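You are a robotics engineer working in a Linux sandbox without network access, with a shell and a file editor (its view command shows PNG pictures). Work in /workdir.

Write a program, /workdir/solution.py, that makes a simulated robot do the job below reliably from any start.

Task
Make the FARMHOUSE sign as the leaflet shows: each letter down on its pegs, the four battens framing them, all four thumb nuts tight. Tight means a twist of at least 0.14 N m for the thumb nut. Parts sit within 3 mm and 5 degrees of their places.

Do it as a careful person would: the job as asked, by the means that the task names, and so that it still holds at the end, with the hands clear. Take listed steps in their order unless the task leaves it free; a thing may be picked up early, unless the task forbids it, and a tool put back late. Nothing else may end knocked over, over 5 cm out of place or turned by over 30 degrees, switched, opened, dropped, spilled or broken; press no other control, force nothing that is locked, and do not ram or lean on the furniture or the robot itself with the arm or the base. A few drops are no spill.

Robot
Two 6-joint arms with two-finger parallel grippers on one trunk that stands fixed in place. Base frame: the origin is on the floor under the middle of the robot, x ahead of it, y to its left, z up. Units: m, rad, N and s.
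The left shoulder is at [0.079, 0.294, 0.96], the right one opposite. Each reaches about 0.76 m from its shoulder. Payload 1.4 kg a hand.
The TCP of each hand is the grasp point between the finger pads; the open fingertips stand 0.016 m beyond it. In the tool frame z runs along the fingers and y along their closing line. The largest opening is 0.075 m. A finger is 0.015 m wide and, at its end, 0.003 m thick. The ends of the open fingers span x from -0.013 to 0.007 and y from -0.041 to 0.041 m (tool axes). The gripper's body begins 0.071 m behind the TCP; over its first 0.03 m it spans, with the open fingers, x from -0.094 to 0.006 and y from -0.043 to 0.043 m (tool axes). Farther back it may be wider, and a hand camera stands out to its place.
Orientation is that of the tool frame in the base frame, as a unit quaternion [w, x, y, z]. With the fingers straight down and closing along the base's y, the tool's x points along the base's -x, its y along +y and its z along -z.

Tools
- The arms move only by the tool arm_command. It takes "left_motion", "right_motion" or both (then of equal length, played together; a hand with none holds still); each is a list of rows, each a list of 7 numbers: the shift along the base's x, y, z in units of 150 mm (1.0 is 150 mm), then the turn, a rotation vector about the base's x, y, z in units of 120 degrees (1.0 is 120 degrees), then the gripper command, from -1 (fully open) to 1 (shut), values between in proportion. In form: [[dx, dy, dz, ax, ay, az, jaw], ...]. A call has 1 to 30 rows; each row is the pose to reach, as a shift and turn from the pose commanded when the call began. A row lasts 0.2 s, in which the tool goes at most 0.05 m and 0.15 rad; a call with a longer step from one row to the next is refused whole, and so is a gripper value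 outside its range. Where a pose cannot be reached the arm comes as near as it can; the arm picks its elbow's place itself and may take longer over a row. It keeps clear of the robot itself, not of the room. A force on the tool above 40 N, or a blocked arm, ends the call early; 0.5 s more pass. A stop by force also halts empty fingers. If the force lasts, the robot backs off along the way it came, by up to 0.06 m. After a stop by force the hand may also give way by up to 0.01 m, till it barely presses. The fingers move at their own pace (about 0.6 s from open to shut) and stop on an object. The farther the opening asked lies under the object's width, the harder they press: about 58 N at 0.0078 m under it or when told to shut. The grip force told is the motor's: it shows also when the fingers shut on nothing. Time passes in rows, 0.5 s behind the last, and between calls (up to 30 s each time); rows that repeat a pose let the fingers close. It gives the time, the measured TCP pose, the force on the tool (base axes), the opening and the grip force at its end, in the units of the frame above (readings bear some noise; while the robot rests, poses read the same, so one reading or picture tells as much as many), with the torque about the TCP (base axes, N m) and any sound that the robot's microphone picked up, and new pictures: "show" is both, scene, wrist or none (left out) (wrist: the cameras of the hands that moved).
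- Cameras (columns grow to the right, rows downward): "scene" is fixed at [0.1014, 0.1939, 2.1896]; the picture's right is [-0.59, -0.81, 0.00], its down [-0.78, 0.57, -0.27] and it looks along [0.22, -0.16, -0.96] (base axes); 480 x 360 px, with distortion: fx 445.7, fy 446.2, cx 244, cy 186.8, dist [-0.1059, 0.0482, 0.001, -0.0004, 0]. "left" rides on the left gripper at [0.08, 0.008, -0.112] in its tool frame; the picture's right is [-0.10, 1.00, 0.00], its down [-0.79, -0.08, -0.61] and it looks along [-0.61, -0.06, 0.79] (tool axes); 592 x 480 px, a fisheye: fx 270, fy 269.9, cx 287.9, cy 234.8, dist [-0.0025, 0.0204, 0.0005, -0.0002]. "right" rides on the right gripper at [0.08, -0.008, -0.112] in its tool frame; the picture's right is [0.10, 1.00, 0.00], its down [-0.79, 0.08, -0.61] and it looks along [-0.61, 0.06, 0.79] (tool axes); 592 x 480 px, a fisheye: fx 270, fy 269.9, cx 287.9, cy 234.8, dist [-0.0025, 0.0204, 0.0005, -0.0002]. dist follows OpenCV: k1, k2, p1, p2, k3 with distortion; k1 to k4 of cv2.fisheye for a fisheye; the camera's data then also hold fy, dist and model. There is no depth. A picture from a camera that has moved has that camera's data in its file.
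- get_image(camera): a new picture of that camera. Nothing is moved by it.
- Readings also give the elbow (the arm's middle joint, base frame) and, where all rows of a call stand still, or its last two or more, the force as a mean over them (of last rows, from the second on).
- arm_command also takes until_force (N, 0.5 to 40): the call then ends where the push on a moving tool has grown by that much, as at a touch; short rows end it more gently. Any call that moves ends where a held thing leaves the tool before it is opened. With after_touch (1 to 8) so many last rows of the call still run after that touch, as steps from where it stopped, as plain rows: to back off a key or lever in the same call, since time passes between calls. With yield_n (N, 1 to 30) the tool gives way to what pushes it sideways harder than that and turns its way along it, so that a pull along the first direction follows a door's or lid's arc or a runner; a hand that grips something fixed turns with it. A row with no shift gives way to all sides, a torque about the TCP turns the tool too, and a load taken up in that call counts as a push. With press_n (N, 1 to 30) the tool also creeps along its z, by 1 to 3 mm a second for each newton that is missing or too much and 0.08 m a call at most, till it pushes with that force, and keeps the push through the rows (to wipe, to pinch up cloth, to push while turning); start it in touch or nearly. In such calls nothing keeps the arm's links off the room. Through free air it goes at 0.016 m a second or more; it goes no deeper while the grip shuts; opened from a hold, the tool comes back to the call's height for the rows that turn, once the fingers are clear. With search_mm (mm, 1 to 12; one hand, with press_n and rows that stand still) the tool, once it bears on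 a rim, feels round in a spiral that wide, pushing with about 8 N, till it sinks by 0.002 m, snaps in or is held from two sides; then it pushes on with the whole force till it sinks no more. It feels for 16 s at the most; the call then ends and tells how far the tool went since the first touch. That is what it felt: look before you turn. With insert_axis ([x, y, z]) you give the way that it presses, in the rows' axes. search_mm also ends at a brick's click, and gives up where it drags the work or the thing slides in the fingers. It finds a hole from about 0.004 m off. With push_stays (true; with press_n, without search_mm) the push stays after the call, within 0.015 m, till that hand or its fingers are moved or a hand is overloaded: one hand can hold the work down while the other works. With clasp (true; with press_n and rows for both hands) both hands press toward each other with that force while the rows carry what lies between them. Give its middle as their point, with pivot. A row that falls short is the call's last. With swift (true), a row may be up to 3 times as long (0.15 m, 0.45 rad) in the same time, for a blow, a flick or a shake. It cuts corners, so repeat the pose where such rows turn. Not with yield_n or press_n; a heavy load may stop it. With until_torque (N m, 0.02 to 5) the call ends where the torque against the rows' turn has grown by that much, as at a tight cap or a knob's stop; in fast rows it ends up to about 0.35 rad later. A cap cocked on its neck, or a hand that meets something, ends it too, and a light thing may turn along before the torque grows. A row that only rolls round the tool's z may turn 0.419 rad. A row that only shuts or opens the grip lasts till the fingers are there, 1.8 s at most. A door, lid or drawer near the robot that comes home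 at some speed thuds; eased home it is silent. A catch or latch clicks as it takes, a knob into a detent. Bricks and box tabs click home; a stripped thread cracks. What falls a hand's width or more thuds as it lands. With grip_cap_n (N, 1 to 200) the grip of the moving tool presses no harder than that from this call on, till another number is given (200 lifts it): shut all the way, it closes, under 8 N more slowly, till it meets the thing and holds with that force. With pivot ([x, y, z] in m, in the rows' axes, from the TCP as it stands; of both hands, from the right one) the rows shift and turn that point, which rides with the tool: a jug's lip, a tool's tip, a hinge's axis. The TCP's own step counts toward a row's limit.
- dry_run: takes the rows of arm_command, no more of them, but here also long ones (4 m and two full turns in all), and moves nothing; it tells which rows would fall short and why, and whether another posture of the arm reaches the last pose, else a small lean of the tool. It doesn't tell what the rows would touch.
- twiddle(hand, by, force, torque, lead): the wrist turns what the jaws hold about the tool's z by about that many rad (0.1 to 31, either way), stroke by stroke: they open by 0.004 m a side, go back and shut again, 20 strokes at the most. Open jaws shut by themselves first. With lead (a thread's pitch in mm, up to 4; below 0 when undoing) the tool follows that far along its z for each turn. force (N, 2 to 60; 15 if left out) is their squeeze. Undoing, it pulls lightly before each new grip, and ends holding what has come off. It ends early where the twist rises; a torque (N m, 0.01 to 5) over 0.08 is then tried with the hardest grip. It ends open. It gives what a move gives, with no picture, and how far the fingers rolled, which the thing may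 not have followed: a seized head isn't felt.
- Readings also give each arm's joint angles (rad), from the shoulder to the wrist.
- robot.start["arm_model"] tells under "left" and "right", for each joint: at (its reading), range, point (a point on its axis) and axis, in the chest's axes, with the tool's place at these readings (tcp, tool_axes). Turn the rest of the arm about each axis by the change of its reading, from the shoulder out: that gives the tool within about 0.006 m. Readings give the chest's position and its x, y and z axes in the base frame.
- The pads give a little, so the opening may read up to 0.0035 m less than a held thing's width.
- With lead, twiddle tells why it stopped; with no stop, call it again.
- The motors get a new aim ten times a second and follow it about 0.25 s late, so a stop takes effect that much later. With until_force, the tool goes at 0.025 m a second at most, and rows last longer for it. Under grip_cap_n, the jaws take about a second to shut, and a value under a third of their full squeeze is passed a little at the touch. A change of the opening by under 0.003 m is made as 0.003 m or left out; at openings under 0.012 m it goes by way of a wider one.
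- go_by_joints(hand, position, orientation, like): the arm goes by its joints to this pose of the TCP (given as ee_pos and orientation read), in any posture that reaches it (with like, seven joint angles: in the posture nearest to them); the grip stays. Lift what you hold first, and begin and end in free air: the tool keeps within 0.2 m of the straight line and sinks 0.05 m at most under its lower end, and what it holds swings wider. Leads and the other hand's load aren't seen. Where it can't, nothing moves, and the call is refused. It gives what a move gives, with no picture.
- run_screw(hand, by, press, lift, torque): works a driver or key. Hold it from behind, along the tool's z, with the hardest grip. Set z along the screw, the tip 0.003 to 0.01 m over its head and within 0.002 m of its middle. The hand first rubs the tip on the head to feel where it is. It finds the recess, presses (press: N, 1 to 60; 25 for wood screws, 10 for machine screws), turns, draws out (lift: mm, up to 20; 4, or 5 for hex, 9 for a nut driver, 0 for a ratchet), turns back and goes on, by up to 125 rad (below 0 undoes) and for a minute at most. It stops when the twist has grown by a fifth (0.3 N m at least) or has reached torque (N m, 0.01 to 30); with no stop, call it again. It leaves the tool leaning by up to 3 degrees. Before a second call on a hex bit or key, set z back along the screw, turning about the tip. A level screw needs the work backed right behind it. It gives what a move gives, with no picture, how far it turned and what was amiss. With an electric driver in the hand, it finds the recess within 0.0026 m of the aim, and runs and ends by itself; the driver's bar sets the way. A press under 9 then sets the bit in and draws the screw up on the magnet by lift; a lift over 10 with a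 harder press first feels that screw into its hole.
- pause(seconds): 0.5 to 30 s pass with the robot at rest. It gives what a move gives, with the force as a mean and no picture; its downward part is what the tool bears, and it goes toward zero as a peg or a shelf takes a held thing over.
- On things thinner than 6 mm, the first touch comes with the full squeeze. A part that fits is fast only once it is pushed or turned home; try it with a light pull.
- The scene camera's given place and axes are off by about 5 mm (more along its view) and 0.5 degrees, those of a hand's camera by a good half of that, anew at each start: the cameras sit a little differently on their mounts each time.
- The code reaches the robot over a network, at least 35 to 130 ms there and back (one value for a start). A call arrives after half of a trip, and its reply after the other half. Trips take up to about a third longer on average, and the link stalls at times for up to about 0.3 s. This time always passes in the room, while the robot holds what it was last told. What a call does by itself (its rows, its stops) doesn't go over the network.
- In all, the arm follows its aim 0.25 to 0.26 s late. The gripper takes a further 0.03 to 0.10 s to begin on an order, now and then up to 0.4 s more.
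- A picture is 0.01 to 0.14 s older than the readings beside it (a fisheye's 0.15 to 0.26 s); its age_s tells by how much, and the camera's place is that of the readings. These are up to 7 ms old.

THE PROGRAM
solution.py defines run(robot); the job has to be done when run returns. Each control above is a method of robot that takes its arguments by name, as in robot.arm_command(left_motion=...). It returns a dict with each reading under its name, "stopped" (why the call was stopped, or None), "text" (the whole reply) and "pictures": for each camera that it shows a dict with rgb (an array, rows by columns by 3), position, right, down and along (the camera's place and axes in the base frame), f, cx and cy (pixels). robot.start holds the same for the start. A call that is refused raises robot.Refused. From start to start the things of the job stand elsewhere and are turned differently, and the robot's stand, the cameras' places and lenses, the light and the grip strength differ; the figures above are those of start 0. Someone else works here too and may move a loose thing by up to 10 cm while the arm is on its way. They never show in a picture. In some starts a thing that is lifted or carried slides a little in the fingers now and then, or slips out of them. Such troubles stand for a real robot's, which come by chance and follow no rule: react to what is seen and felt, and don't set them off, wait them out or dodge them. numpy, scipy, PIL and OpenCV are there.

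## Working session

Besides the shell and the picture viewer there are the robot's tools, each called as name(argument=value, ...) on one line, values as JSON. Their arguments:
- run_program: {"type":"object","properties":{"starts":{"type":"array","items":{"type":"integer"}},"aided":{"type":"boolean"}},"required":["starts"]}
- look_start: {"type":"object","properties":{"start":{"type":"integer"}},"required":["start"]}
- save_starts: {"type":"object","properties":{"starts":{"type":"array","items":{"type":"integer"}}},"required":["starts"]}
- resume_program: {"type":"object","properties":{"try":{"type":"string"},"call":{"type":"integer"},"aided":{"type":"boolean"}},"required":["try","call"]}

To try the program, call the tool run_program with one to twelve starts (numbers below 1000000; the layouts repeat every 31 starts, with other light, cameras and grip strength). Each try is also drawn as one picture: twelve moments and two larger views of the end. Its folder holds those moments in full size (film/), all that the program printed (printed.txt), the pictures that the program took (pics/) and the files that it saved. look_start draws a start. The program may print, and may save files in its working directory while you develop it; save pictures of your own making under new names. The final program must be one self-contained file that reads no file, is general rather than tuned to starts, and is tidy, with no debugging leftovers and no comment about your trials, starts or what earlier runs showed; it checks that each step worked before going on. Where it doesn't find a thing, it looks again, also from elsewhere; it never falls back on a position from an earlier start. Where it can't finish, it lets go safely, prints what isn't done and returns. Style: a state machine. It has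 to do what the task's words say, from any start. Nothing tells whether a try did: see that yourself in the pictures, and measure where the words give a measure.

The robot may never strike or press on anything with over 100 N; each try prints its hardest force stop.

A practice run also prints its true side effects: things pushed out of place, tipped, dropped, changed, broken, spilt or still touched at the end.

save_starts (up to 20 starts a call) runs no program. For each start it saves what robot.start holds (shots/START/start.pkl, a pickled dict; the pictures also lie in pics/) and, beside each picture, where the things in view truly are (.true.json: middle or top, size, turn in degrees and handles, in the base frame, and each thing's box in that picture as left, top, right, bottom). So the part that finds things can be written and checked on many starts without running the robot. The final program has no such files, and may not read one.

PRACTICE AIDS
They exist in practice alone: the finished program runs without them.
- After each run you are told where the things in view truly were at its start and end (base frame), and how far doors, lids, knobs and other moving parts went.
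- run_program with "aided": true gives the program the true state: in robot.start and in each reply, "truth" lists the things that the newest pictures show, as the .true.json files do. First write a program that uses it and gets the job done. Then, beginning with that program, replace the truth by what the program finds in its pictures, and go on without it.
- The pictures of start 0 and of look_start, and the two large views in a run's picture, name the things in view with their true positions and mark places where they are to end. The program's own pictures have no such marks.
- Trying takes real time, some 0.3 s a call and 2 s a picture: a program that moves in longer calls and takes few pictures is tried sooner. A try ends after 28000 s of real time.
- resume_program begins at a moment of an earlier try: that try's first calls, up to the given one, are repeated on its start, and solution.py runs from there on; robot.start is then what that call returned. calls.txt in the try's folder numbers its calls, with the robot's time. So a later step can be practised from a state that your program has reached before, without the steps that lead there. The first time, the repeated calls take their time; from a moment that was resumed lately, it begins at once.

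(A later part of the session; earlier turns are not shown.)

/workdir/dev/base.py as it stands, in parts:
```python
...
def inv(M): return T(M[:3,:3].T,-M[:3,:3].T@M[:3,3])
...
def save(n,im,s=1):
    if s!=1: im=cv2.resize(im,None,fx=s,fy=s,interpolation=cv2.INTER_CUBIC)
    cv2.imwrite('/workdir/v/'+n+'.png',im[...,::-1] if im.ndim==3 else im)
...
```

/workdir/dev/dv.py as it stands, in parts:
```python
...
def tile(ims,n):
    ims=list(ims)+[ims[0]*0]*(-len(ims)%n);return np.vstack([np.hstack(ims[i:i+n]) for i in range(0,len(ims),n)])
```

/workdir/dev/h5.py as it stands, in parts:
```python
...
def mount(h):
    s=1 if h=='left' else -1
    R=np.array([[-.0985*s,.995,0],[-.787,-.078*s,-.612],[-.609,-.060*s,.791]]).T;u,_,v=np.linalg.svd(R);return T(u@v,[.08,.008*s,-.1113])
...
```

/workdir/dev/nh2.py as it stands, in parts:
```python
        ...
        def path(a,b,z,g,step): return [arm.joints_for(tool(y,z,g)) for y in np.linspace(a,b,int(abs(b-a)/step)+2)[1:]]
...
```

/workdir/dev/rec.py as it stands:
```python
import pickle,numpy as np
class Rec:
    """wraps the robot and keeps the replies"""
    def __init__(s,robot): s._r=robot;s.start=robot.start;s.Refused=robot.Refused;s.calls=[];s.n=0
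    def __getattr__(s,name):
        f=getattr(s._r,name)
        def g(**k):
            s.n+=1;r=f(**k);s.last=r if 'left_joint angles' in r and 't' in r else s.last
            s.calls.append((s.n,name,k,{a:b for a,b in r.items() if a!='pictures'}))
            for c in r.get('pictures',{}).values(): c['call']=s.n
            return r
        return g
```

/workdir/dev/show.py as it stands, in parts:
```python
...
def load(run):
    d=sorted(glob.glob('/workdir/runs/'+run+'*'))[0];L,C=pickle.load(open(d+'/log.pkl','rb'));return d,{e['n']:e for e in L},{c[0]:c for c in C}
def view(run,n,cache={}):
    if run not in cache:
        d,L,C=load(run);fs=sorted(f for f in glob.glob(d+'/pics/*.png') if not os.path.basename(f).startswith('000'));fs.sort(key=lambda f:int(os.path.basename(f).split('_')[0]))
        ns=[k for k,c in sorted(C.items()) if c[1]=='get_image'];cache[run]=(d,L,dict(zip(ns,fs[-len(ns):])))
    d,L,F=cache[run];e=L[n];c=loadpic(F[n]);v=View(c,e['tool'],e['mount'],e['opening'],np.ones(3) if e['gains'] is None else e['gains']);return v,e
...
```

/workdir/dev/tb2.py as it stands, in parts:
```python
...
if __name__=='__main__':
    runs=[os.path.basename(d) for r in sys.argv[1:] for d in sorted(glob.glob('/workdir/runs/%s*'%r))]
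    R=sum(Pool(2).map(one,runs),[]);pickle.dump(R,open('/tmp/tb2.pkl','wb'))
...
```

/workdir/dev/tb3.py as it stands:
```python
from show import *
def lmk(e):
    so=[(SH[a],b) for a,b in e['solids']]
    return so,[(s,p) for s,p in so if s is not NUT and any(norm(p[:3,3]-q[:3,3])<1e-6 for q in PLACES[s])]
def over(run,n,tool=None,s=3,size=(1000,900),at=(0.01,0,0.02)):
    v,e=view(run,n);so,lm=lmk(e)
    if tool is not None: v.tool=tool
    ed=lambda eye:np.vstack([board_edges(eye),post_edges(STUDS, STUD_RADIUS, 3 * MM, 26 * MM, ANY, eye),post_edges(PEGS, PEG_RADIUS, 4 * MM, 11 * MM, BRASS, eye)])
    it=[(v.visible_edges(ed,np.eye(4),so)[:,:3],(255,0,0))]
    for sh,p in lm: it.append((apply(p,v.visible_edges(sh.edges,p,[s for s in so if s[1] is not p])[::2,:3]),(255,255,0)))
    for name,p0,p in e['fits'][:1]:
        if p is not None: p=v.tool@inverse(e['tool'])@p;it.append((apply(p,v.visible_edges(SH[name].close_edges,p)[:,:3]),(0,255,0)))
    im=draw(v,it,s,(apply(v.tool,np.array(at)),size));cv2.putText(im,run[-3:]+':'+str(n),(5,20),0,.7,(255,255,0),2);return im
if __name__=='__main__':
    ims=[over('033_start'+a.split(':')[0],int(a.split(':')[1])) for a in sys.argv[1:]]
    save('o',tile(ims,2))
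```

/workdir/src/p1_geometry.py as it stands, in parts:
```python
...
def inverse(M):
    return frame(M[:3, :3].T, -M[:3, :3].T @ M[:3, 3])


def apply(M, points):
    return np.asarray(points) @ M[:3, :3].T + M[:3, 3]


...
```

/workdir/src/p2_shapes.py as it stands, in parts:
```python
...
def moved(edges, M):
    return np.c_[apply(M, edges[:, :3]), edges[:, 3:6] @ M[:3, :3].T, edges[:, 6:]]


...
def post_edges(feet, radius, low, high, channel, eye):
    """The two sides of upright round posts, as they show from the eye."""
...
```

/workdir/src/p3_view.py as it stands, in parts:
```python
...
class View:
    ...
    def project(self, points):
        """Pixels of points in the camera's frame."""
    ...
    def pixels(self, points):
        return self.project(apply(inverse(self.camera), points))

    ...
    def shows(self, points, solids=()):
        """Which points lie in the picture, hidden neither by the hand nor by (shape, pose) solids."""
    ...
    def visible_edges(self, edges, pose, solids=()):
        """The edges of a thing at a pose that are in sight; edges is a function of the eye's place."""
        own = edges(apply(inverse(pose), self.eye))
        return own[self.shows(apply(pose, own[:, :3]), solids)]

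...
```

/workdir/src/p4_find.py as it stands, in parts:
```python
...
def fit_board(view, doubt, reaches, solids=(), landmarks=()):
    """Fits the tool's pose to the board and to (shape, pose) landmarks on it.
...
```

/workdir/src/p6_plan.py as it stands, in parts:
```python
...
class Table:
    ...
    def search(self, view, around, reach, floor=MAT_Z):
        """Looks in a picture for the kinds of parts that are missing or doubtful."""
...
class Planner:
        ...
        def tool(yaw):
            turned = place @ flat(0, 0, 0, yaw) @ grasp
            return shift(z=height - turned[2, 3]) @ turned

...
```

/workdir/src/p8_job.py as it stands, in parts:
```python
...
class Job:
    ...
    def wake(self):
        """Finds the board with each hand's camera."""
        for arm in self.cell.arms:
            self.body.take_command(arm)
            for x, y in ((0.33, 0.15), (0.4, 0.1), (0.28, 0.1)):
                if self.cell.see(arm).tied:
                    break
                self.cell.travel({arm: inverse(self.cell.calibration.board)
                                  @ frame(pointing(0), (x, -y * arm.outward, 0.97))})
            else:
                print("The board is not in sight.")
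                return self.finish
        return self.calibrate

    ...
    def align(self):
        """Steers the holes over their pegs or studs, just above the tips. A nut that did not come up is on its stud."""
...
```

```bash
cd /workdir/dev; cat dv.py | head -40; ls ../runs | tail -60 | tr '\n' ' '; cat > tb6.py <<'E'
from tb3 import *
from multiprocessing import Pool
D=np.diag(np.square([.001,.001,.0009,.0033,.0032,.0035]))
def fb(v,so,lm):
    def edges(eye): return np.vstack([PRINT, post_edges(PEGS, PEG_RADIUS, 4 * MM, 11 * MM, BRASS, eye),post_edges(STUDS, STUD_RADIUS, 3 * MM, 26 * MM, ANY, eye)])
    rows=[v.visible_edges(edges,np.eye(4),so)]
    for shape,pose in lm: rows.append(moved(v.visible_edges(shape.edges,pose,[s for s in so if s[1] is not pose]),pose))
    fit=v.align(moved(np.vstack(rows),inverse(v.tool)),inverse(v.mount),np.linalg.inv(9*D),(4,3,2,2))
    fit.pose=v.tool@inverse(v.mount@fit.pose);return fit
def one(run):
    d,L,C=load(run);out={}
    ns=[n for n,e in L.items() if e['state'] in('calibrate','check','align') and n<330][::2]
    for n in ns:
        v,e=view(run,n);so,lm=lmk(e)
        f=fb(v,so,lm)
        if f.share<.8 or f.count<200: continue
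        v.tool=f.pose
        R=BOARD_RIM;near=(np.cross(R[:,3:6],UP)*(v.eye-R[:,:3])).sum(1)>0
        foot=R.copy();foot[:,2]=MAT_Z
        wide=norm(v.pixels(R[:,:3])-v.pixels(foot[:,:3]),axis=1)
        cl=norm(R[:,:2]-v.eye[:2],axis=1)<.2
        cr=R.copy();cr[:,6]=DIM
        for key,E,m in(('foot',foot,near&(R[:,1]<-.066)),('crease',cr,near&(R[:,1]<-.066)),('far',R,~near&(R[:,1]>.066)),('near-top',R,~near&(R[:,1]<-.066)),('endL',R,~near&(R[:,0]<-.299)),('endR',R,~near&(R[:,0]>.299)),('endcr',cr,near&(abs(R[:,0])>.299)),('endft',foot,near&(abs(R[:,0])>.299))):
            E=E[m&cl];E=E[v.shows(E[:,:3],so)]
            if len(E)<8: continue
            X=inverse(v.camera);found,ac,w=v.search(E,X,5)
            er=((found-v.project(apply(X,E[:,:3])))*ac).sum(1)
            out.setdefault(key,[]).append((np.median(er),w.mean()))
    return run,out
if __name__=='__main__':
    runs=[os.path.basename(d) for r in sys.argv[1:] for d in sorted(glob.glob('/workdir/runs/%s*'%r))]
    for run,o in Pool(2).map(one,runs):
        print(run,'  '.join('%s %d %.1f/%.1f/%.1f w%.1f'%(k,len(x),*np.percentile(np.array(x)[:,0],[10,50,90]),np.array(x)[:,1].mean()) for k,x in sorted(o.items())))
E
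time python3 tb6.py 033 030
```

```text
import glob,pickle,json,sys,time
for _f in sorted(glob.glob('/workdir/src/p[0-9]*.py')): exec(compile(open(_f).read(),_f,'exec'))
from base import save,gam,loadpic,truth,campose
np.set_printoptions(precision=4,suppress=True,linewidth=170)
def draw(view,items,s=2,crop=None,g=0.7):
    im=cv2.resize(gam(np.asarray(view.lens['rgb']),g),None,fx=s,fy=s,interpolation=cv2.INTER_CUBIC)
    for pts,col in items:
        for u in view.pixels(pts):
            if abs(u).max()<2000: cv2.circle(im,tuple((((u+.5)*s-.5)*4).round().astype(int)),3,col,-1,cv2.LINE_AA,2)
    if crop is not None:
        u=view.pixels(np.asarray(crop[0],float));im=cv2.getRectSubPix(im,crop[1],(float(u[0]*s),float(u[1]*s)))
    return im
def tile(ims,n):
    ims=list(ims)+[ims[0]*0]*(-len(ims)%n);return np.vstack([np.hstack(ims[i:i+n]) for i in range(0,len(ims),n)])
029_start33 029_start36 029_start39 029_start40 029_start44 029_start45 029_start47 029_start48 029_start52 029_start54 029_start57 029_start58 030_start64 030_start65 030_start67 030_start71 030_start74 030_start75 030_start76 030_start79 030_start82 030_start85 030_start88 030_start89 031_start16 031_start32 031_start39 031_start65 031_start67 031_start71 031_start74 031_start75 031_start79 031_start82 031_start85 031_start89 032_start32 032_start39 032_start40 032_start44 032_start65 032_start67 032_start71 032_start74 032_start75 032_start79 032_start82 032_start85 033_start102 033_start105 033_start106 033_start112 033_start113 033_start116 033_start118 033_start119 033_start122 033_start96 033_start98 033_start99 033_start102 crease 16 -0.4/-0.1/0.0 w1.0  endL 4 -0.6/-0.4/-0.2 w1.0  endR 3 -0.8/-0.7/-0.2 w1.0  endcr 7 -0.3/0.2/0.3 w1.0  endft 7 -0.3/-0.2/-0.1 w1.0  far 20 -0.6/-0.5/0.0 w1.0  foot 16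 -0.1/2.8/3.1 w1.0  near-top 11 -0.3/-0.0/0.1 w1.0
033_start105 crease 13 -0.7/-0.3/-0.1 w1.0  endL 2 -0.6/-0.5/-0.5 w1.0  endR 3 -0.7/-0.4/-0.4 w1.0  far 19 -0.9/-0.5/0.5 w1.0  foot 13 -0.2/1.8/2.6 w1.0  near-top 6 -0.7/-0.4/0.1 w1.0
033_start106 crease 13 -0.7/-0.4/-0.0 w1.0  endL 1 -0.2/-0.2/-0.2 w1.0  endR 3 -0.6/-0.6/-0.3 w1.0  endcr 2 -0.3/-0.3/-0.3 w1.0  endft 2 -0.2/-0.1/0.0 w1.0  far 20 -0.7/-0.5/0.6 w1.0  foot 13 0.3/2.7/3.0 w1.0  near-top 9 -0.6/-0.1/0.8 w1.0
033_start112 crease 6 -0.6/-0.2/-0.0 w1.0  endL 1 -0.4/-0.4/-0.4 w1.0  endR 4 -0.6/0.1/0.7 w1.0  far 18 -0.6/-0.3/0.2 w1.0  foot 6 -0.4/0.8/2.6 w1.0  near-top 13 -0.5/-0.0/0.4 w1.0
033_start113 crease 12 -0.6/-0.3/-0.1 w1.0  endL 1 -0.4/-0.4/-0.4 w1.0  endR 4 -0.2/0.0/0.1 w1.0  endcr 2 1.1/1.1/1.2 w0.9  endft 2 0.1/0.2/0.2 w1.0  far 23 -0.6/-0.4/0.1 w1.0  foot 12 -0.5/-0.0/0.5 w1.0  near-top 11 -0.6/-0.5/-0.3 w1.0
033_start116 crease 19 -0.4/-0.2/0.0 w1.0  endL 2 -0.2/0.2/0.6 w1.0  endR 4 -0.5/-0.4/0.1 w1.0  far 21 -0.6/-0.5/-0.1 w1.0  foot 19 0.0/3.0/3.1 w1.0  near-top 6 -0.3/-0.1/0.3 w1.0
033_start118 crease 16 -0.4/-0.2/0.0 w1.0  endL 2 -0.4/-0.3/-0.3 w1.0  endR 4 -0.5/-0.5/-0.4 w1.0  far 22 -0.7/-0.5/0.1 w1.0  foot 16 1.1/2.7/3.0 w1.0  near-top 6 -0.4/-0.2/0.0 w1.0
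033_start119 crease 14 -0.7/-0.5/-0.1 w1.0  endL 1 -0.5/-0.5/-0.5 w1.0  endR 5 -0.8/-0.6/-0.4 w1.0  far 20 -0.8/-0.5/-0.0 w1.0  foot 14 -1.3/-0.4/0.3 w1.0  near-top 11 -0.6/-0.4/0.3 w1.0
033_start122 crease 11 -1.0/-0.7/-0.1 w1.0  endL 3 -0.7/-0.5/-0.3 w1.0  endR 5 -0.5/-0.4/0.0 w1.0  endcr 1 -0.3/-0.3/-0.3 w1.0  endft 1 -0.7/-0.7/-0.7 w1.0  far 22 -0.7/-0.3/0.1 w1.0  foot 11 0.3/2.2/2.7 w1.0  near-top 11 -0.3/-0.1/0.2 w1.0
033_start96 crease 14 -0.8/-0.3/-0.0 w1.0  endL 3 -0.4/-0.3/-0.3 w0.9  endR 2 -0.4/-0.4/-0.3 w1.0  endcr 1 0.9/0.9/0.9 w0.9  endft 1 -0.2/-0.2/-0.2 w1.0  far 18 -0.7/-0.5/-0.2 w1.0  foot 14 -0.2/2.0/2.7 w1.0  near-top 5 -0.5/-0.4/-0.0 w1.0
033_start98 crease 12 -0.3/-0.2/-0.1 w1.0  endL 1 -0.3/-0.3/-0.3 w1.0  endcr 2 -0.3/-0.2/-0.2 w1.0  endft 2 1.4/2.0/2.6 w1.0  far 13 -0.6/-0.3/0.2 w1.0  foot 12 -0.3/1.2/2.4 w1.0  near-top 7 -0.6/-0.1/0.0 w1.0
033_start99 crease 15 -0.3/-0.1/-0.1 w1.0  endL 2 -0.5/-0.4/-0.4 w1.0  endR 4 -0.6/-0.2/0.2 w1.0  endcr 1 -1.0/-1.0/-1.0 w1.0  endft 1 1.6/1.6/1.6 w1.0  far 23 -0.6/-0.5/-0.0 w1.0  foot 15 0.2/2.8/3.0 w1.0  near-top 8 -0.5/-0.1/0.3 w1.0
030_start64 crease 19 -1.0/-0.7/-0.2 w1.0  endL 9 -0.8/-0.7/-0.4 w1.0  endR 6 -0.6/-0.3/-0.2 w1.0  far 25 -0.7/-0.4/0.1 w1.0  foot 19 1.9/2.6/2.9 w1.0  near-top 6 -0.6/-0.1/0.1 w1.0
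030_start65 crease 17 -0.6/-0.4/-0.0 w1.0  endL 5 -0.6/-0.6/-0.3 w1.0  endR 1 -0.3/-0.3/-0.3 w1.0  endcr 1 0.2/0.2/0.2 w1.0  endft 1 -0.5/-0.5/-0.5 w1.0  far 18 -0.6/-0.3/-0.1 w1.0  foot 17 0.2/2.5/3.1 w1.0  near-top 4 -0.5/-0.2/0.0 w1.0
030_start67 crease 10 -0.4/0.0/0.1 w1.0  endL 2 -0.4/-0.4/-0.3 w1.0  endcr 1 -0.2/-0.2/-0.2 w1.0  endft 1 0.6/0.6/0.6 w1.0  far 18 -0.7/-0.3/-0.0 w1.0  foot 10 -0.6/-0.4/-0.1 w1.0  near-top 11 -0.7/-0.2/0.1 w1.0
030_start71 crease 15 -0.5/-0.1/0.1 w1.0  endL 2 -0.6/-0.5/-0.4 w1.0  endR 5 -0.8/-0.8/-0.4 w1.0  endcr 3 -0.2/0.0/1.0 w1.0  endft 3 0.3/0.3/0.5 w1.0  far 18 -0.7/-0.5/-0.1 w1.0  foot 15 -0.4/-0.1/2.4 w1.0  near-top 8 -0.2/-0.0/0.4 w1.0
030_start74 crease 14 -0.3/-0.1/-0.0 w1.0  endL 1 -0.3/-0.3/-0.3 w1.0  endR 3 -0.2/-0.2/0.4 w1.0  far 19 -0.6/-0.5/-0.2 w1.0  foot 14 0.2/2.9/3.0 w1.0  near-top 6 -0.2/-0.2/0.5 w1.0
030_start75 crease 17 -0.6/-0.4/-0.0 w1.0  endR 3 -0.6/-0.6/-0.5 w1.0  endcr 1 -0.7/-0.7/-0.7 w1.0  endft 1 -0.6/-0.6/-0.6 w1.0  far 21 -0.8/-0.6/-0.1 w1.0  foot 17 -0.1/2.3/2.6 w1.0  near-top 7 -0.7/-0.4/0.2 w1.0
030_start76 crease 15 -0.7/-0.3/-0.2 w1.0  endL 2 -0.4/-0.4/-0.3 w1.0  endR 4 -0.6/-0.5/-0.3 w1.0  endcr 2 -0.3/-0.0/0.2 w1.0  endft 2 -0.6/-0.5/-0.5 w1.0  far 27 -0.6/-0.4/0.0 w1.0  foot 15 1.2/2.8/3.0 w1.0  near-top 12 -0.2/-0.1/0.1 w1.0
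030_start79 crease 16 -0.2/-0.1/-0.0 w1.0  endL 2 -0.0/1.0/2.1 w0.9  endR 4 -0.5/-0.4/-0.3 w1.0  endcr 1 0.1/0.1/0.1 w1.0  endft 1 -0.3/-0.3/-0.3 w1.0  far 21 -0.8/-0.6/-0.2 w1.0  foot 16 -0.2/0.5/2.4 w1.0  near-top 6 -0.5/-0.4/-0.1 w1.0
030_start82 crease 13 -0.3/-0.2/0.0 w1.0  endL 1 -0.3/-0.3/-0.3 w0.9  endR 2 0.1/1.2/2.3 w0.9  endcr 1 -0.3/-0.3/-0.3 w0.9  endft 1 -0.8/-0.8/-0.8 w1.0  far 17 -0.5/-0.3/0.2 w1.0  foot 13 0.1/2.7/3.1 w1.0  near-top 8 -0.6/-0.2/0.3 w1.0
030_start85 crease 13 -0.4/-0.2/-0.1 w1.0  endL 1 -0.4/-0.4/-0.4 w1.0  endR 3 -0.6/-0.6/-0.4 w1.0  far 19 -0.7/-0.5/0.1 w0.9  foot 13 -0.0/2.6/3.0 w1.0  near-top 9 -0.2/-0.0/0.6 w1.0
030_start88 crease 11 -0.6/-0.4/-0.2 w1.0  endL 2 -0.7/-0.7/-0.6 w0.9  endR 6 -0.5/-0.4/-0.3 w1.0  endcr 1 0.4/0.4/0.4 w1.0  endft 1 -0.3/-0.3/-0.3 w1.0  far 23 -0.8/-0.6/-0.3 w1.0  foot 11 0.2/2.4/2.7 w1.0  near-top 12 -0.7/-0.4/-0.1 w1.0
030_start89 crease 17 -0.7/-0.5/-0.2 w1.0  endL 4 -0.8/-0.8/0.7 w0.9  endR 3 -0.3/-0.2/-0.2 w1.0  endcr 1 -0.3/-0.3/-0.3 w1.0  endft 1 -0.1/-0.1/-0.1 w1.0  far 24 -0.6/-0.4/0.2 w1.0  foot 17 1.1/2.5/3.0 w1.0  near-top 7 -0.4/-0.1/0.0 w1.0
real	0m16.859s
user	0m30.688s
sys	0m0.351s
```

```bash
cd /workdir/dev; sed -n 1,200p harness.py; cat > tb7.py <<'E'
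from tb3 import *
import dv
from multiprocessing import Pool
D=np.diag(np.square([.001,.001,.0009,.0033,.0032,.0035]))
old=dv.board_edges
def mk(lo,hi):
    def be(eye):
        rim=BOARD_RIM.copy();f=(np.cross(rim[:,3:6],UP)*(eye-rim[:,:3])).sum(1)/eye[2]
        rim[f>hi,6]=DIM
        return np.vstack([PRINT,rim[(f>hi)|(f<lo)]])
    return be
V=[old,mk(0,0),mk(-.05,.03)]
def one(run):
    d,L,C=load(run);out=[]
    for n,e in L.items():
        if e['state'] not in('align','engage','check','tighten','approach','carry') or n>780: continue
        v,_=view(run,n);so,lm=lmk(e)
        F=[]
        for be in V:
            dv.board_edges=be
            for reaches in((8,5,3,2,2),(4,3,2,2)):
                v.tool=e['model'];F.append(fit_board(v,4*D,reaches,so,lm))
        out.append(dict(run=run[-3:],n=n,state=e['state'],fits=e['fits'],tool=e['tool'],model=e['model'],F=[(f.pose,f.share,f.count) for f in F]))
    return out
if __name__=='__main__':
    runs=[os.path.basename(d) for r in sys.argv[1:] for d in sorted(glob.glob('/workdir/runs/%s*'%r))]
    R=sum(Pool(2).map(one,runs),[]);pickle.dump(R,open('/tmp/tb7.pkl','wb'))
E
time python3 tb7.py 033
```

```text
"""dev wrapper: logs, checkpoints, resume"""
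import sys,os,io,traceback,copyreg
import dv
from dv import *
from rec import Rec
class Pk(pickle.Pickler):
    def persistent_id(s,o):
        if isinstance(o,Rec): return 'robot'
        if isinstance(o,Shape): return 'shape:'+o.name
        if isinstance(o,np.ndarray) and o.shape==(4,4):
            for sh,ps in PLACES.items():
                for i,p in enumerate(ps):
                    if p is o: return 'place:%s:%d'%(sh.name,i)
SH={s.name:s for s in list(PLACES)+[BOARD,MAT,PIN,STUD]}
def dumps(o): f=io.BytesIO();Pk(f).dump(o);return f.getvalue()
def loads(b,robot=None):
    class Un(pickle.Unpickler):
        def persistent_load(s,i):
            if i=='robot': return robot
            a=i.split(':');return SH[a[1]] if a[0]=='shape' else PLACES[SH[a[1]]][int(a[2])]
    return Un(io.BytesIO(b)).load()
LOG=[];ST=['',None]
def note(*a):
    open('trace.txt','a').write(' '.join(str(x) for x in a)+'\n')
def mm(v,d=1): return '('+','.join('%.*f'%(d,x*1000) for x in np.ravel(v))+')'
def install(R):
    see0=Cell.see;meas0=Cell.measure;fb0=dv.fit_board;last={}
    def fb(*a,**k): last['f']=fb0(*a,**k);return last['f']
    dv.fit_board=fb
    def see(s,arm,*a,**k):
        before=arm.tool;v=see0(s,arm,*a,**k);f=last['f'];v.n=R.n
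        LOG.append(dict(n=R.n,state=ST[0],side=arm.side,tool=v.tool,model=before,mount=arm.mount,gains=arm.gains,opening=arm.opening,q=arm.q,cmd=arm.command,board=s.calibration.board,tied=v.tied,fits=[],solids=[(a.name,b) for a,b in s.table.solids()]))
        note('  see',R.n,arm.side[0],'%.2f/%d'%(f.share,f.count),mm(f.pose[:3,3]-before[:3,3]),'o%.1f'%(arm.opening*1e3));return v
    def meas(s,view,part,pose,*a,**k):
        f=meas0(s,view,part,pose,*a,**k);LOG[-1]['fits'].append((part.shape.name,pose,f and f.pose));j=ST[1]
        if j.plan and part is j.plan.part:
            if f is None: note('    fit',part.shape.name,'none')
            else:
                ref=j.plan.goal if ST[0] in('align','check','insert','lay_down','engage') else pose
                h=at_height(part.shape.holes,-part.shape.height/2);h=h[norm(apply(ref,h)-view.tool[:3,3],axis=1)<.25]
                note('    fit',part.shape.name,'%.2f/%d'%(f.share,f.count),*[mm(x) for x in apply(f.pose,h)-apply(ref,h)],'tilt%.1f'%(tilt_of(f.pose)/DEG))
        return f
    fo0=Body.follow
    def fo(s,paths,*a,**k):
        try: fo0(s,paths,*a,**k)
        finally:
            if ST[0] in('insert','lay_down','engage','start_thread','drag','seat','tighten','interlock','grip'): note('    move',R.n,*[mm(arm.tool[:3,3]-arm.tool_at(p[-1])[:3,3])+' F'+str(R.last[arm.side+'_force']) for arm,p in paths.items()])
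    Body.follow=fo
    se0=Body.send
    def se(s,commands,*a,**k):
        try: se0(s,commands,*a,**k)
        finally:
            if ST[0]=='rub':
                j=ST[1];over=j.at_tips();ax=j.plan.goal[:3,:3]
                note('    rub',R.n,*['%s%s%s F%s'%(arm.side[0],'*' if arm in j.pinned else '',mm((arm.tool-over[arm])[:3,3]@ax),R.last[arm.side+'_force']) for arm in over])
    Body.send=se
    Cell.see=see;Cell.measure=meas
    import nh4;nh4.logways()
def find_checkpoint(robot,at):
    C=pickle.load(open('/workdir/runs/%s/ck.pkl'%at[0],'rb'));return at[1],C[at[1]][2],C[at[1]][3]
def main(robot,stop=None,first=None,hook=None,at=None):
    R=Rec(robot);R.last=robot.start;install(R);CK={}
    if robot.start['t']>0:
        n,name,b=find_checkpoint(robot,at);job=loads(b,R);R.last=r0=R.pause(seconds=.5);R.n=n+1;state=getattr(job,first or name);print('resumed',n,name)
    else: job=Job(R);state=job.wake
    ST[1]=job;t0=time.time();dv.print=lambda *a:note('PRINT',*a)
    def wrapstate(name):
        f=getattr(Job,name)
        def g(s):
            ST[0]=name;r=R.last;CK[R.n]=(r['t'],list(r['left_joint angles'])+list(r['right_joint angles']),name,dumps(s))
            pl=s.plan;extra=''
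            if name=='approach': extra='%s %s cost%.1f at%s yaw%.0f tilt%.0f '%(pl.part.shape.name,'stop' if pl.place is None else '',pl.cost,mm(pl.part.pose[:3,3],0),yaw_of(pl.part.pose)/DEG,tilt_of(pl.part.pose)/DEG)+' '.join('%s w%.0f o%.0f p%.0f l%.0f'%(a.side,h.width*1e3,h.opening*1e3,np.arcsin((pl.part.pose@h.coming)[2,0])/-DEG,np.arcsin((pl.part.pose@h.coming)[2,1])/DEG) for a,h in pl.holds.items())+(' to%s tilt%.0f'%(mm(pl.goal[:3,3],0),tilt_of(pl.goal)/DEG) if pl.place is None else '')
            note(name,R.n,'t%.0f'%r['t'],'rt%.0f'%(time.time()-t0),extra)
            if name=='choose': flush()
            if stop and stop(s,name): return None
            try: return f(s)
            except Exception as e: note('!!',type(e).__name__,e,R.n);raise
        g.__name__=name;setattr(Job,name,g)
    def flush():
        pickle.dump(CK,open('ck.pkl','wb'));pickle.dump((LOG,R.calls),open('log.pkl','wb'))
    for name in dv.STATES if hasattr(dv,'STATES') else [k for k,f in vars(Job).items() if callable(f) and f.__code__.co_argcount==1 and not k.startswith('_') and k not in('at_tips','all_pinned') and 'return self.' in (__import__('inspect').getsource(f)) or k=='finish']: wrapstate(name)
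    try:
        if hook: hook(job,R)
        else: job.run(getattr(job,state.__name__))
    finally:
        r=R.last;CK[R.n]=(r['t'],list(r['left_joint angles'])+list(r['right_joint angles']),'choose',dumps(job));flush()
        note('end',R.n,'board',job.cell.calibration.state[:4])
real	2m42.071s
user	5m8.531s
sys	0m0.676s
```

```bash
cd /workdir/dev; cat > tb8.py <<'E'
from tb3 import *
R=pickle.load(open('/tmp/tb7.pkl','rb'))
def kind(r): return SH[r['fits'][0][0]].kind if r['fits'] else 'none'
tip=lambda p:apply(p,np.array([0.0,0,.02]))
G={}
for r in R: G.setdefault((r['state'],kind(r)),[]).append(r)
for k,rs in sorted(G.items()):
    print(k,len(rs))
    for j in range(3):
        S=np.array([r['F'][2*j][1] for r in rs]);Cn=np.array([r['F'][2*j][2] for r in rs])
        wn=np.array([norm(tip(r['F'][2*j][0])-tip(r['F'][2*j+1][0])) for r in rs])*1e3
        dd=np.array([tip(r['F'][2*j][0])-tip(r['F'][0][0]) for r in rs])*1e3
        dm=np.array([norm(tip(r['F'][2*j][0])-tip(r['model'])) for r in rs])*1e3
        print('  ',j,'share',np.percentile(S,[0,5,50]).round(2),'count',np.percentile(Cn,[0,5,50]).round(),'w-n',np.percentile(wn,[50,90,100]).round(1),'d',dd.mean(0).round(1),dd.std(0).round(1),'model',np.percentile(dm,[50,90]).round(1))
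E
python3 tb8.py
```

```text
('align', 'letter') 372
   0 share [0.74 0.88 0.93] count [127. 192. 316.] w-n [0.  0.  3.4] d [0. 0. 0.] [0. 0. 0.] model [0.9 1.8]
   1 share [0.8  0.89 0.95] count [152. 192. 316.] w-n [0.  0.  3.4] d [0. 0. 0.] [0. 0. 0.] model [0.9 1.8]
   2 share [0.8  0.89 0.95] count [152. 192. 316.] w-n [0.  0.  3.4] d [0. 0. 0.] [0. 0. 0.] model [0.9 1.8]
('align', 'long batten') 218
   0 share [0.72 0.76 0.84] count [177. 198. 244.] w-n [0.  0.3 1.2] d [0. 0. 0.] [0. 0. 0.] model [1.2 2.1]
   1 share [0.75 0.79 0.86] count [163. 182. 222.] w-n [0.  0.3 2.2] d [0.1 0.  0.1] [0.3 0.1 0.3] model [1.2 2. ]
   2 share [0.75 0.79 0.86] count [163. 182. 220.] w-n [0.  0.3 2.2] d [0.1 0.  0.1] [0.3 0.1 0.3] model [1.2 2. ]
('align', 'nut') 120
   0 share [0.74 0.77 0.87] count [194. 210. 402.] w-n [0.  1.  3.8] d [0. 0. 0.] [0. 0. 0.] model [1.2 2.1]
   1 share [0.66 0.69 0.87] count [117. 131. 348.] w-n [0.  3.1 3.8] d [-0.2  0.3 -0.3] [0.4 0.4 0.5] model [1.3 2.7]
   2 share [0.66 0.69 0.87] count [117. 131. 348.] w-n [0.  3.1 3.8] d [-0.2  0.3 -0.3] [0.4 0.4 0.5] model [1.3 2.7]
('align', 'short batten') 164
   0 share [0.88 0.89 0.93] count [394. 428. 480.] w-n [0.  3.  3.7] d [0. 0. 0.] [0. 0. 0.] model [1.1 2.2]
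   1 share [0.89 0.93 0.98] count [395. 468. 498.] w-n [0.  0.  1.1] d [-0.2 -1.4  1.2] [0.9 1.  0.9] model [2.3 3.1]
   2 share [0.89 0.94 0.98] count [385. 459. 498.] w-n [0.  0.  1.2] d [-0.2 -1.4  1.2] [0.9 1.  0.9] model [2.3 3.1]
('approach', 'letter') 240
   0 share [0.   0.   0.92] count [  0.   0. 290.] w-n [0.  1.2 6.2] d [0. 0. 0.] [0. 0. 0.] model [1.4 3.1]
   1 share [0.   0.   0.95] count [  0.   0. 293.] w-n [0.  0.3 4.4] d [ 0.  -0.1  0.2] [0.6 0.6 0.6] model [1.3 2.8]
   2 share [0.   0.   0.95] count [  0.   0. 293.] w-n [0.  0.2 4.4] d [ 0.  -0.1  0.2] [0.6 0.7 0.6] model [1.3 2.8]
('approach', 'long batten') 102
   0 share [0.   0.61 0.8 ] count [  0.  28. 199.] w-n [0.  0.5 4.7] d [0. 0. 0.] [0. 0. 0.] model [1.3 2.7]
   1 share [0.   0.62 0.83] count [  0.  10. 162.] w-n [0.1 0.7 3.1] d [ 0.1 -0.1 -0.1] [0.4 0.4 0.5] model [1.3 2.5]
   2 share [0.   0.62 0.83] count [  0.  10. 160.] w-n [0.1 0.7 3.1] d [ 0.1 -0.1 -0.1] [0.4 0.4 0.5] model [1.3 2.5]
('approach', 'nut') 123
   0 share [0.   0.   0.77] count [ 0.  0. 62.] w-n [0.  1.8 5.9] d [0. 0. 0.] [0. 0. 0.] model [1.  2.6]
   1 share [0.   0.   0.76] count [ 0.  0. 46.] w-n [0.  1.2 6.3] d [ 0.1  0.  -0. ] [0.5 0.7 0.5] model [1.  2.6]
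   2 share [0.   0.   0.76] count [ 0.  0. 46.] w-n [0.  1.2 6.3] d [ 0.1  0.  -0. ] [0.5 0.7 0.5] model [1.  2.6]
('approach', 'short batten') 50
   0 share [0.   0.   0.71] count [ 0.  0. 24.] w-n [0.  2.8 5.2] d [0. 0. 0.] [0. 0. 0.] model [0.5 3.2]
   1 share [0.   0.   0.82] count [ 0.  0. 20.] w-n [0.  0.4 6.6] d [-0.  -0.3  0.3] [0.8 0.6 0.6] model [0.6 2.3]
   2 share [0.   0.   0.82] count [ 0.  0. 16.] w-n [0.  1.7 6.6] d [-0.1 -0.3  0.3] [0.9 0.6 0.6] model [0.6 2.3]
('carry', 'letter') 117
   0 share [0.   0.   0.92] count [  0.   0. 300.] w-n [0.  1.  4.7] d [0. 0. 0.] [0. 0. 0.] model [1.2 2.7]
   1 share [0.   0.   0.95] count [  0.   0. 303.] w-n [0.  0.1 3.9] d [ 0.  -0.1  0.2] [0.5 0.6 0.6] model [1.2 2.5]
   2 share [0.   0.   0.95] count [  0.   0. 303.] w-n [0.  0.1 3.9] d [ 0.  -0.1  0.2] [0.6 0.6 0.6] model [1.2 2.5]
('carry', 'long batten') 46
   0 share [0.   0.58 0.78] count [  0.  21. 185.] w-n [0.  0.7 4.8] d [0. 0. 0.] [0. 0. 0.] model [1.2 1.9]
   1 share [0.   0.13 0.81] count [  0.   4. 141.] w-n [0.  1.  1.6] d [ 0.1 -0.   0. ] [0.6 0.3 0.5] model [1.1 1.8]
   2 share [0.   0.13 0.81] count [  0.   4. 141.] w-n [0.  1.  1.6] d [ 0.1 -0.   0. ] [0.6 0.3 0.5] model [1.1 1.8]
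('carry', 'nut') 60
   0 share [0.   0.   0.76] count [ 0.  0. 59.] w-n [0.  2.  4.4] d [0. 0. 0.] [0. 0. 0.] model [1.1 2.6]
   1 share [0.   0.   0.77] count [ 0.  0. 52.] w-n [0.  1.7 6.4] d [0.1 0.  0. ] [0.6 0.7 0.4] model [1.  2.6]
   2 share [0.   0.   0.77] count [ 0.  0. 52.] w-n [0.  1.7 6.4] d [0.1 0.  0. ] [0.6 0.7 0.4] model [1.  2.6]
('carry', 'short batten') 25
   0 share [0.   0.   0.67] count [ 0.  0. 25.] w-n [0.  2.6 4. ] d [0. 0. 0.] [0. 0. 0.] model [0.7 2.8]
   1 share [0.   0.   0.69] count [0. 0. 9.] w-n [0.  1.4 3.1] d [-0.2 -0.3  0.3] [0.9 0.6 0.6] model [0.9 2.8]
   2 share [0.   0.   0.53] count [0. 0. 9.] w-n [0.  0.1 3.1] d [-0.2 -0.1  0.3] [0.9 0.9 0.6] model [0.4 2.5]
('check', 'letter') 115
   0 share [0.8  0.89 0.93] count [176. 244. 388.] w-n [0.  0.  0.3] d [0. 0. 0.] [0. 0. 0.] model [1.2 1.9]
   1 share [0.86 0.91 0.95] count [199. 244. 388.] w-n [0.  0.  0.4] d [ 0.  0. -0.] [0.1 0.1 0.2] model [1.2 1.8]
   2 share [0.86 0.91 0.95] count [199. 244. 388.] w-n [0.  0.  0.4] d [ 0.  0. -0.] [0.1 0.1 0.2] model [1.2 1.8]
('check', 'long batten') 44
   0 share [0.71 0.73 0.81] count [211. 230. 289.] w-n [0.1 0.5 2.8] d [0. 0. 0.] [0. 0. 0.] model [1.3 2.4]
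   1 share [0.75 0.76 0.84] count [183. 226. 265.] w-n [0.  0.3 0.9] d [ 0.1  0.  -0. ] [0.2 0.  0.2] model [1.3 2.4]
   2 share [0.75 0.76 0.84] count [183. 226. 265.] w-n [0.  0.3 0.9] d [ 0.1  0.  -0. ] [0.2 0.  0.2] model [1.3 2.4]
('check', 'short batten') 22
   0 share [0.83 0.86 0.9 ] count [433. 504. 544.] w-n [0.1 0.2 0.4] d [0. 0. 0.] [0. 0. 0.] model [1.5 1.9]
   1 share [0.83 0.91 0.94] count [430. 528. 560.] w-n [0.  0.  0.1] d [ 0.1 -0.2  0.4] [0.3 0.5 0.5] model [1.7 2.3]
   2 share [0.83 0.91 0.94] count [430. 528. 560.] w-n [0.  0.  0.1] d [ 0.1 -0.2  0.4] [0.3 0.5 0.5] model [1.7 2.3]
('engage', 'nut') 50
   0 share [0.6  0.77 0.89] count [188. 207. 328.] w-n [0.  0.7 1.6] d [0. 0. 0.] [0. 0. 0.] model [1.3 2.1]
   1 share [0.64 0.65 0.86] count [104. 109. 226.] w-n [0.  3.  3.8] d [-0.2  0.3 -0.3] [0.5 0.6 0.6] model [1.4 2.5]
   2 share [0.64 0.65 0.86] count [104. 109. 226.] w-n [0.  3.  3.8] d [-0.2  0.3 -0.3] [0.5 0.6 0.6] model [1.4 2.5]
('tighten', 'none') 21
   0 share [0.76 0.77 0.86] count [183. 183. 274.] w-n [0.  0.3 1.8] d [0. 0. 0.] [0. 0. 0.] model [1.5 2.1]
   1 share [0.7  0.74 0.85] count [149. 180. 244.] w-n [0.  0.8 3. ] d [ 0.1 -0.1 -0.2] [0.3 0.2 0.4] model [1.5 2.5]
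   2 share [0.7  0.74 0.85] count [149. 180. 244.] w-n [0.  0.8 3. ] d [ 0.1 -0.1 -0.2] [0.3 0.2 0.4] model [1.5 2.5]
```

```bash
cd /workdir/dev; cat > tb9.py <<'E'
from tb3 import *
R=pickle.load(open('/tmp/tb7.pkl','rb'))
tip=lambda p:apply(p,np.array([0.0,0,.02]))
for r in R:
    if r['state'] in('align','engage','tighten') and (not r['fits'] or r['fits'][0][0]=='thumb nut'):
        T=[tip(f[0]) for f in r['F'][:4]]
        if max(norm(t-T[0]) for t in T)>.0012: print(r['run'],r['n'],r['state'],mm(T[0],0),[('%.2f/%d'%f[1:],mm(t-T[0])) for f,t in zip(r['F'][:4],T)],mm(tip(r['model'])-T[0]))
E
python3 tb9.py
```

```text
102 603 engage (287,-53,22) [('0.80/346', '(0.0,0.0,0.0)'), ('0.81/352', '(0.2,-0.3,0.0)'), ('0.73/211', '(0.3,-0.1,0.1)'), ('0.67/195', '(1.1,-0.7,0.6)')] (0.9,-0.7,-0.6)
105 590 engage (290,-59,21) [('0.60/219', '(0.0,0.0,0.0)'), ('0.77/282', '(0.3,0.7,0.7)'), ('0.65/153', '(0.6,1.0,0.4)'), ('0.66/155', '(0.9,1.2,0.5)')] (1.1,0.6,0.2)
106 596 align (288,-55,35) [('0.78/249', '(0.0,0.0,0.0)'), ('0.88/281', '(0.8,-0.9,0.9)'), ('0.73/149', '(-0.8,0.8,-0.8)'), ('0.81/166', '(1.2,-0.9,1.2)')] (0.5,-0.4,-0.8)
106 598 align (291,-54,30) [('0.88/254', '(0.0,0.0,0.0)'), ('0.91/263', '(0.2,-0.2,0.2)'), ('0.71/127', '(-1.9,1.7,-1.9)'), ('0.86/155', '(0.4,-0.1,0.4)')] (-0.7,-0.0,-2.0)
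106 600 align (289,-51,30) [('0.79/240', '(0.0,0.0,0.0)'), ('0.92/278', '(0.8,-0.7,0.8)'), ('0.74/143', '(-0.7,0.8,-0.8)'), ('0.84/163', '(1.4,-0.8,1.1)')] (0.3,-0.5,-0.7)
106 602 align (290,-53,30) [('0.81/241', '(0.0,0.0,0.0)'), ('0.91/271', '(0.5,-0.5,0.6)'), ('0.73/138', '(-1.4,1.4,-1.6)'), ('0.84/157', '(0.9,-0.5,0.7)')] (0.0,0.3,-0.9)
106 604 engage (289,-56,23) [('0.91/244', '(0.0,0.0,0.0)'), ('0.94/252', '(0.2,-0.2,0.3)'), ('0.66/108', '(-1.1,1.6,-1.7)'), ('0.88/144', '(0.5,0.0,0.4)')] (-0.9,0.8,-1.0)
106 606 engage (290,-56,23) [('0.92/243', '(0.0,0.0,0.0)'), ('0.95/252', '(0.1,-0.1,0.1)'), ('0.72/115', '(-1.6,1.9,-2.1)'), ('0.92/147', '(0.5,0.1,0.2)')] (0.5,-0.1,-1.5)
106 608 align (288,-54,36) [('0.85/273', '(0.0,0.0,0.0)'), ('0.88/283', '(1.3,-1.3,1.3)'), ('0.77/161', '(-0.4,0.5,-0.5)'), ('0.80/167', '(1.6,-1.3,1.7)')] (0.8,-1.9,0.1)
106 610 align (290,-54,30) [('0.83/240', '(0.0,0.0,0.0)'), ('0.92/265', '(0.4,-0.4,0.4)'), ('0.73/131', '(-1.6,1.4,-1.7)'), ('0.84/152', '(0.6,-0.3,0.5)')] (-0.3,-1.1,-1.1)
106 614 engage (290,-56,23) [('0.93/246', '(0.0,0.0,0.0)'), ('0.94/249', '(0.0,-0.0,0.0)'), ('0.65/104', '(-0.5,0.8,-0.8)'), ('0.90/144', '(0.3,0.1,0.1)')] (0.5,-0.5,-1.4)
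106 616 align (288,-56,36) [('0.79/250', '(0.0,0.0,0.0)'), ('0.88/279', '(0.8,-0.9,0.8)'), ('0.75/153', '(-0.7,0.6,-0.7)'), ('0.81/165', '(1.1,-1.0,1.2)')] (-0.6,-2.5,-0.9)
106 618 align (289,-54,30) [('0.84/242', '(0.0,0.0,0.0)'), ('0.90/259', '(0.4,-0.3,0.4)'), ('0.72/128', '(-1.5,1.5,-1.7)'), ('0.82/146', '(0.7,-0.4,0.7)')] (-0.8,-0.9,-0.7)
106 620 engage (289,-56,23) [('0.89/236', '(0.0,0.0,0.0)'), ('0.92/244', '(0.2,-0.1,0.2)'), ('0.69/111', '(-1.0,1.4,-1.3)'), ('0.86/140', '(0.5,-0.2,0.6)')] (-1.2,-1.2,-0.7)
106 622 engage (289,-56,23) [('0.89/237', '(0.0,0.0,0.0)'), ('0.92/246', '(0.1,-0.1,0.1)'), ('0.66/108', '(-1.2,1.4,-1.5)'), ('0.87/141', '(0.5,-0.0,0.4)')] (-1.3,-0.9,-0.5)
106 697 align (284,61,30) [('0.82/757', '(0.0,0.0,0.0)'), ('0.72/667', '(-3.0,1.0,-1.1)'), ('0.82/730', '(-0.0,0.0,-0.0)'), ('0.70/624', '(-1.9,0.9,-0.6)')] (-1.0,2.4,2.6)
106 701 engage (285,63,21) [('0.82/661', '(0.0,0.0,0.0)'), ('0.79/632', '(-1.5,0.0,-0.5)'), ('0.82/634', '(-0.2,0.0,-0.2)'), ('0.81/625', '(-1.1,0.0,-0.5)')] (-1.7,1.8,1.3)
112 508 align (289,-55,35) [('0.81/266', '(0.0,0.0,0.0)'), ('0.82/269', '(0.7,-0.6,0.6)'), ('0.73/156', '(-0.7,0.8,-0.8)'), ('0.72/153', '(0.7,-0.5,0.7)')] (0.2,-1.1,-0.2)
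112 510 align (291,-54,29) [('0.76/223', '(0.0,0.0,0.0)'), ('0.83/243', '(0.4,-0.3,0.2)'), ('0.68/126', '(-1.5,1.6,-1.7)'), ('0.69/128', '(0.4,0.1,0.2)')] (0.0,-0.3,-0.5)
112 512 engage (290,-56,21) [('0.81/214', '(0.0,0.0,0.0)'), ('0.85/224', '(0.0,0.0,0.1)'), ('0.68/110', '(-1.7,1.8,-2.0)'), ('0.75/121', '(0.2,0.2,0.1)')] (-0.1,-0.2,-0.7)
112 614 align (-290,56,33) [('0.92/222', '(0.0,0.0,0.0)'), ('0.58/140', '(3.8,-0.0,-0.0)'), ('0.92/222', '(0.0,0.0,0.0)'), ('0.58/140', '(3.8,-0.0,-0.0)')] (2.4,-1.1,0.8)
113 635 align (289,-57,35) [('0.81/260', '(0.0,0.0,0.0)'), ('0.80/258', '(1.3,-1.2,1.0)'), ('0.71/146', '(-0.0,0.3,-0.6)'), ('0.73/150', '(1.8,-1.1,1.0)')] (-0.2,-1.5,-0.6)
113 637 align (291,-58,28) [('0.77/225', '(0.0,0.0,0.0)'), ('0.81/238', '(0.4,-0.4,0.5)'), ('0.72/131', '(-1.2,1.5,-1.8)'), ('0.70/129', '(-1.2,1.4,-1.8)')] (-0.7,1.0,-0.1)
113 639 align (289,-56,28) [('0.80/240', '(0.0,0.0,0.0)'), ('0.81/244', '(0.2,-0.2,0.2)'), ('0.72/137', '(-0.9,1.0,-1.3)'), ('0.68/128', '(0.5,-0.1,0.0)')] (-1.0,0.2,-1.0)
113 641 engage (290,-57,22) [('0.79/218', '(0.0,0.0,0.0)'), ('0.82/226', '(0.1,-0.1,0.1)'), ('0.65/110', '(-1.4,1.3,-1.7)'), ('0.81/136', '(1.0,-0.5,0.7)')] (-1.0,-0.1,-0.9)
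119 511 align (286,-52,29) [('0.78/229', '(0.0,0.0,0.0)'), ('0.80/236', '(1.3,-1.0,1.1)'), ('0.72/134', '(0.0,0.7,-0.9)'), ('0.69/129', '(1.8,-1.0,1.2)')] (1.6,-1.2,0.5)
119 513 align (290,-53,29) [('0.75/206', '(0.0,0.0,0.0)'), ('0.78/213', '(0.8,-0.7,0.7)'), ('0.69/117', '(-0.8,1.1,-1.4)'), ('0.68/115', '(1.2,-0.5,0.5)')] (0.5,-1.1,-0.1)
119 515 engage (289,-55,21) [('0.80/207', '(0.0,0.0,0.0)'), ('0.81/209', '(0.4,-0.3,0.3)'), ('0.71/112', '(-0.9,1.1,-1.5)'), ('0.69/108', '(0.2,0.1,-0.2)')] (-0.6,-0.1,-0.1)
119 768 tighten (-290,56,53) [('0.81/271', '(0.0,0.0,0.0)'), ('0.80/268', '(-0.9,0.8,1.3)'), ('0.85/200', '(1.0,-0.9,-1.6)'), ('0.76/179', '(-0.6,0.3,0.7)')] (-0.8,1.6,1.0)
122 508 align (292,-58,35) [('0.80/257', '(0.0,0.0,0.0)'), ('0.84/270', '(0.3,-0.3,0.2)'), ('0.72/149', '(-1.2,1.6,-1.7)'), ('0.73/152', '(0.6,-0.1,0.2)')] (-1.4,-0.1,-0.6)
122 510 align (291,-54,30) [('0.79/245', '(0.0,0.0,0.0)'), ('0.87/268', '(0.5,-0.5,0.4)'), ('0.69/135', '(-1.3,1.4,-1.6)'), ('0.77/152', '(0.7,-0.1,0.3)')] (-0.9,0.4,0.1)
122 512 engage (290,-57,22) [('0.79/208', '(0.0,0.0,0.0)'), ('0.86/226', '(0.5,-0.5,0.5)'), ('0.70/112', '(-1.3,1.1,-1.5)'), ('0.77/122', '(0.7,-0.6,0.7)')] (-0.1,0.4,-0.6)
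t99 519 align (290,-55,29) [('0.79/232', '(0.0,0.0,0.0)'), ('0.81/239', '(0.3,-0.4,0.5)'), ('0.66/123', '(-1.5,0.9,-1.1)'), ('0.69/128', '(0.2,-0.2,0.4)')] (-0.3,-0.7,-0.1)
t99 521 align (289,-55,28) [('0.77/230', '(0.0,0.0,0.0)'), ('0.83/246', '(1.1,-1.1,1.2)'), ('0.69/128', '(-1.1,0.7,-0.9)'), ('0.68/126', '(0.9,-0.8,1.1)')] (0.0,-0.8,0.5)
t99 523 engage (289,-55,21) [('0.79/216', '(0.0,0.0,0.0)'), ('0.85/232', '(0.5,-0.5,0.5)'), ('0.70/117', '(-1.4,0.6,-1.1)'), ('0.80/132', '(0.7,-0.6,0.6)')] (0.1,-0.6,0.0)
```

```bash
cd /workdir/dev; cat > tb10.py <<'E'
from tb3 import *
R={(r['run'][-2:],r['n']):r for r in pickle.load(open('/tmp/tb7.pkl','rb'))}
ims=[]
for a in sys.argv[1:]:
    s,n,j=a.split(':');r=R[s[-2:],int(n)]
    ims.append(over('033_start'+s,int(n),r['F'][int(j)][0],s=2,size=(1000,760),at=(0.02,0,0.0)))
save('o',tile(ims,2))
E
python3 tb10.py 106:606:2 106:606:3 112:512:1 105:590:1
```

```text
(no output)
```

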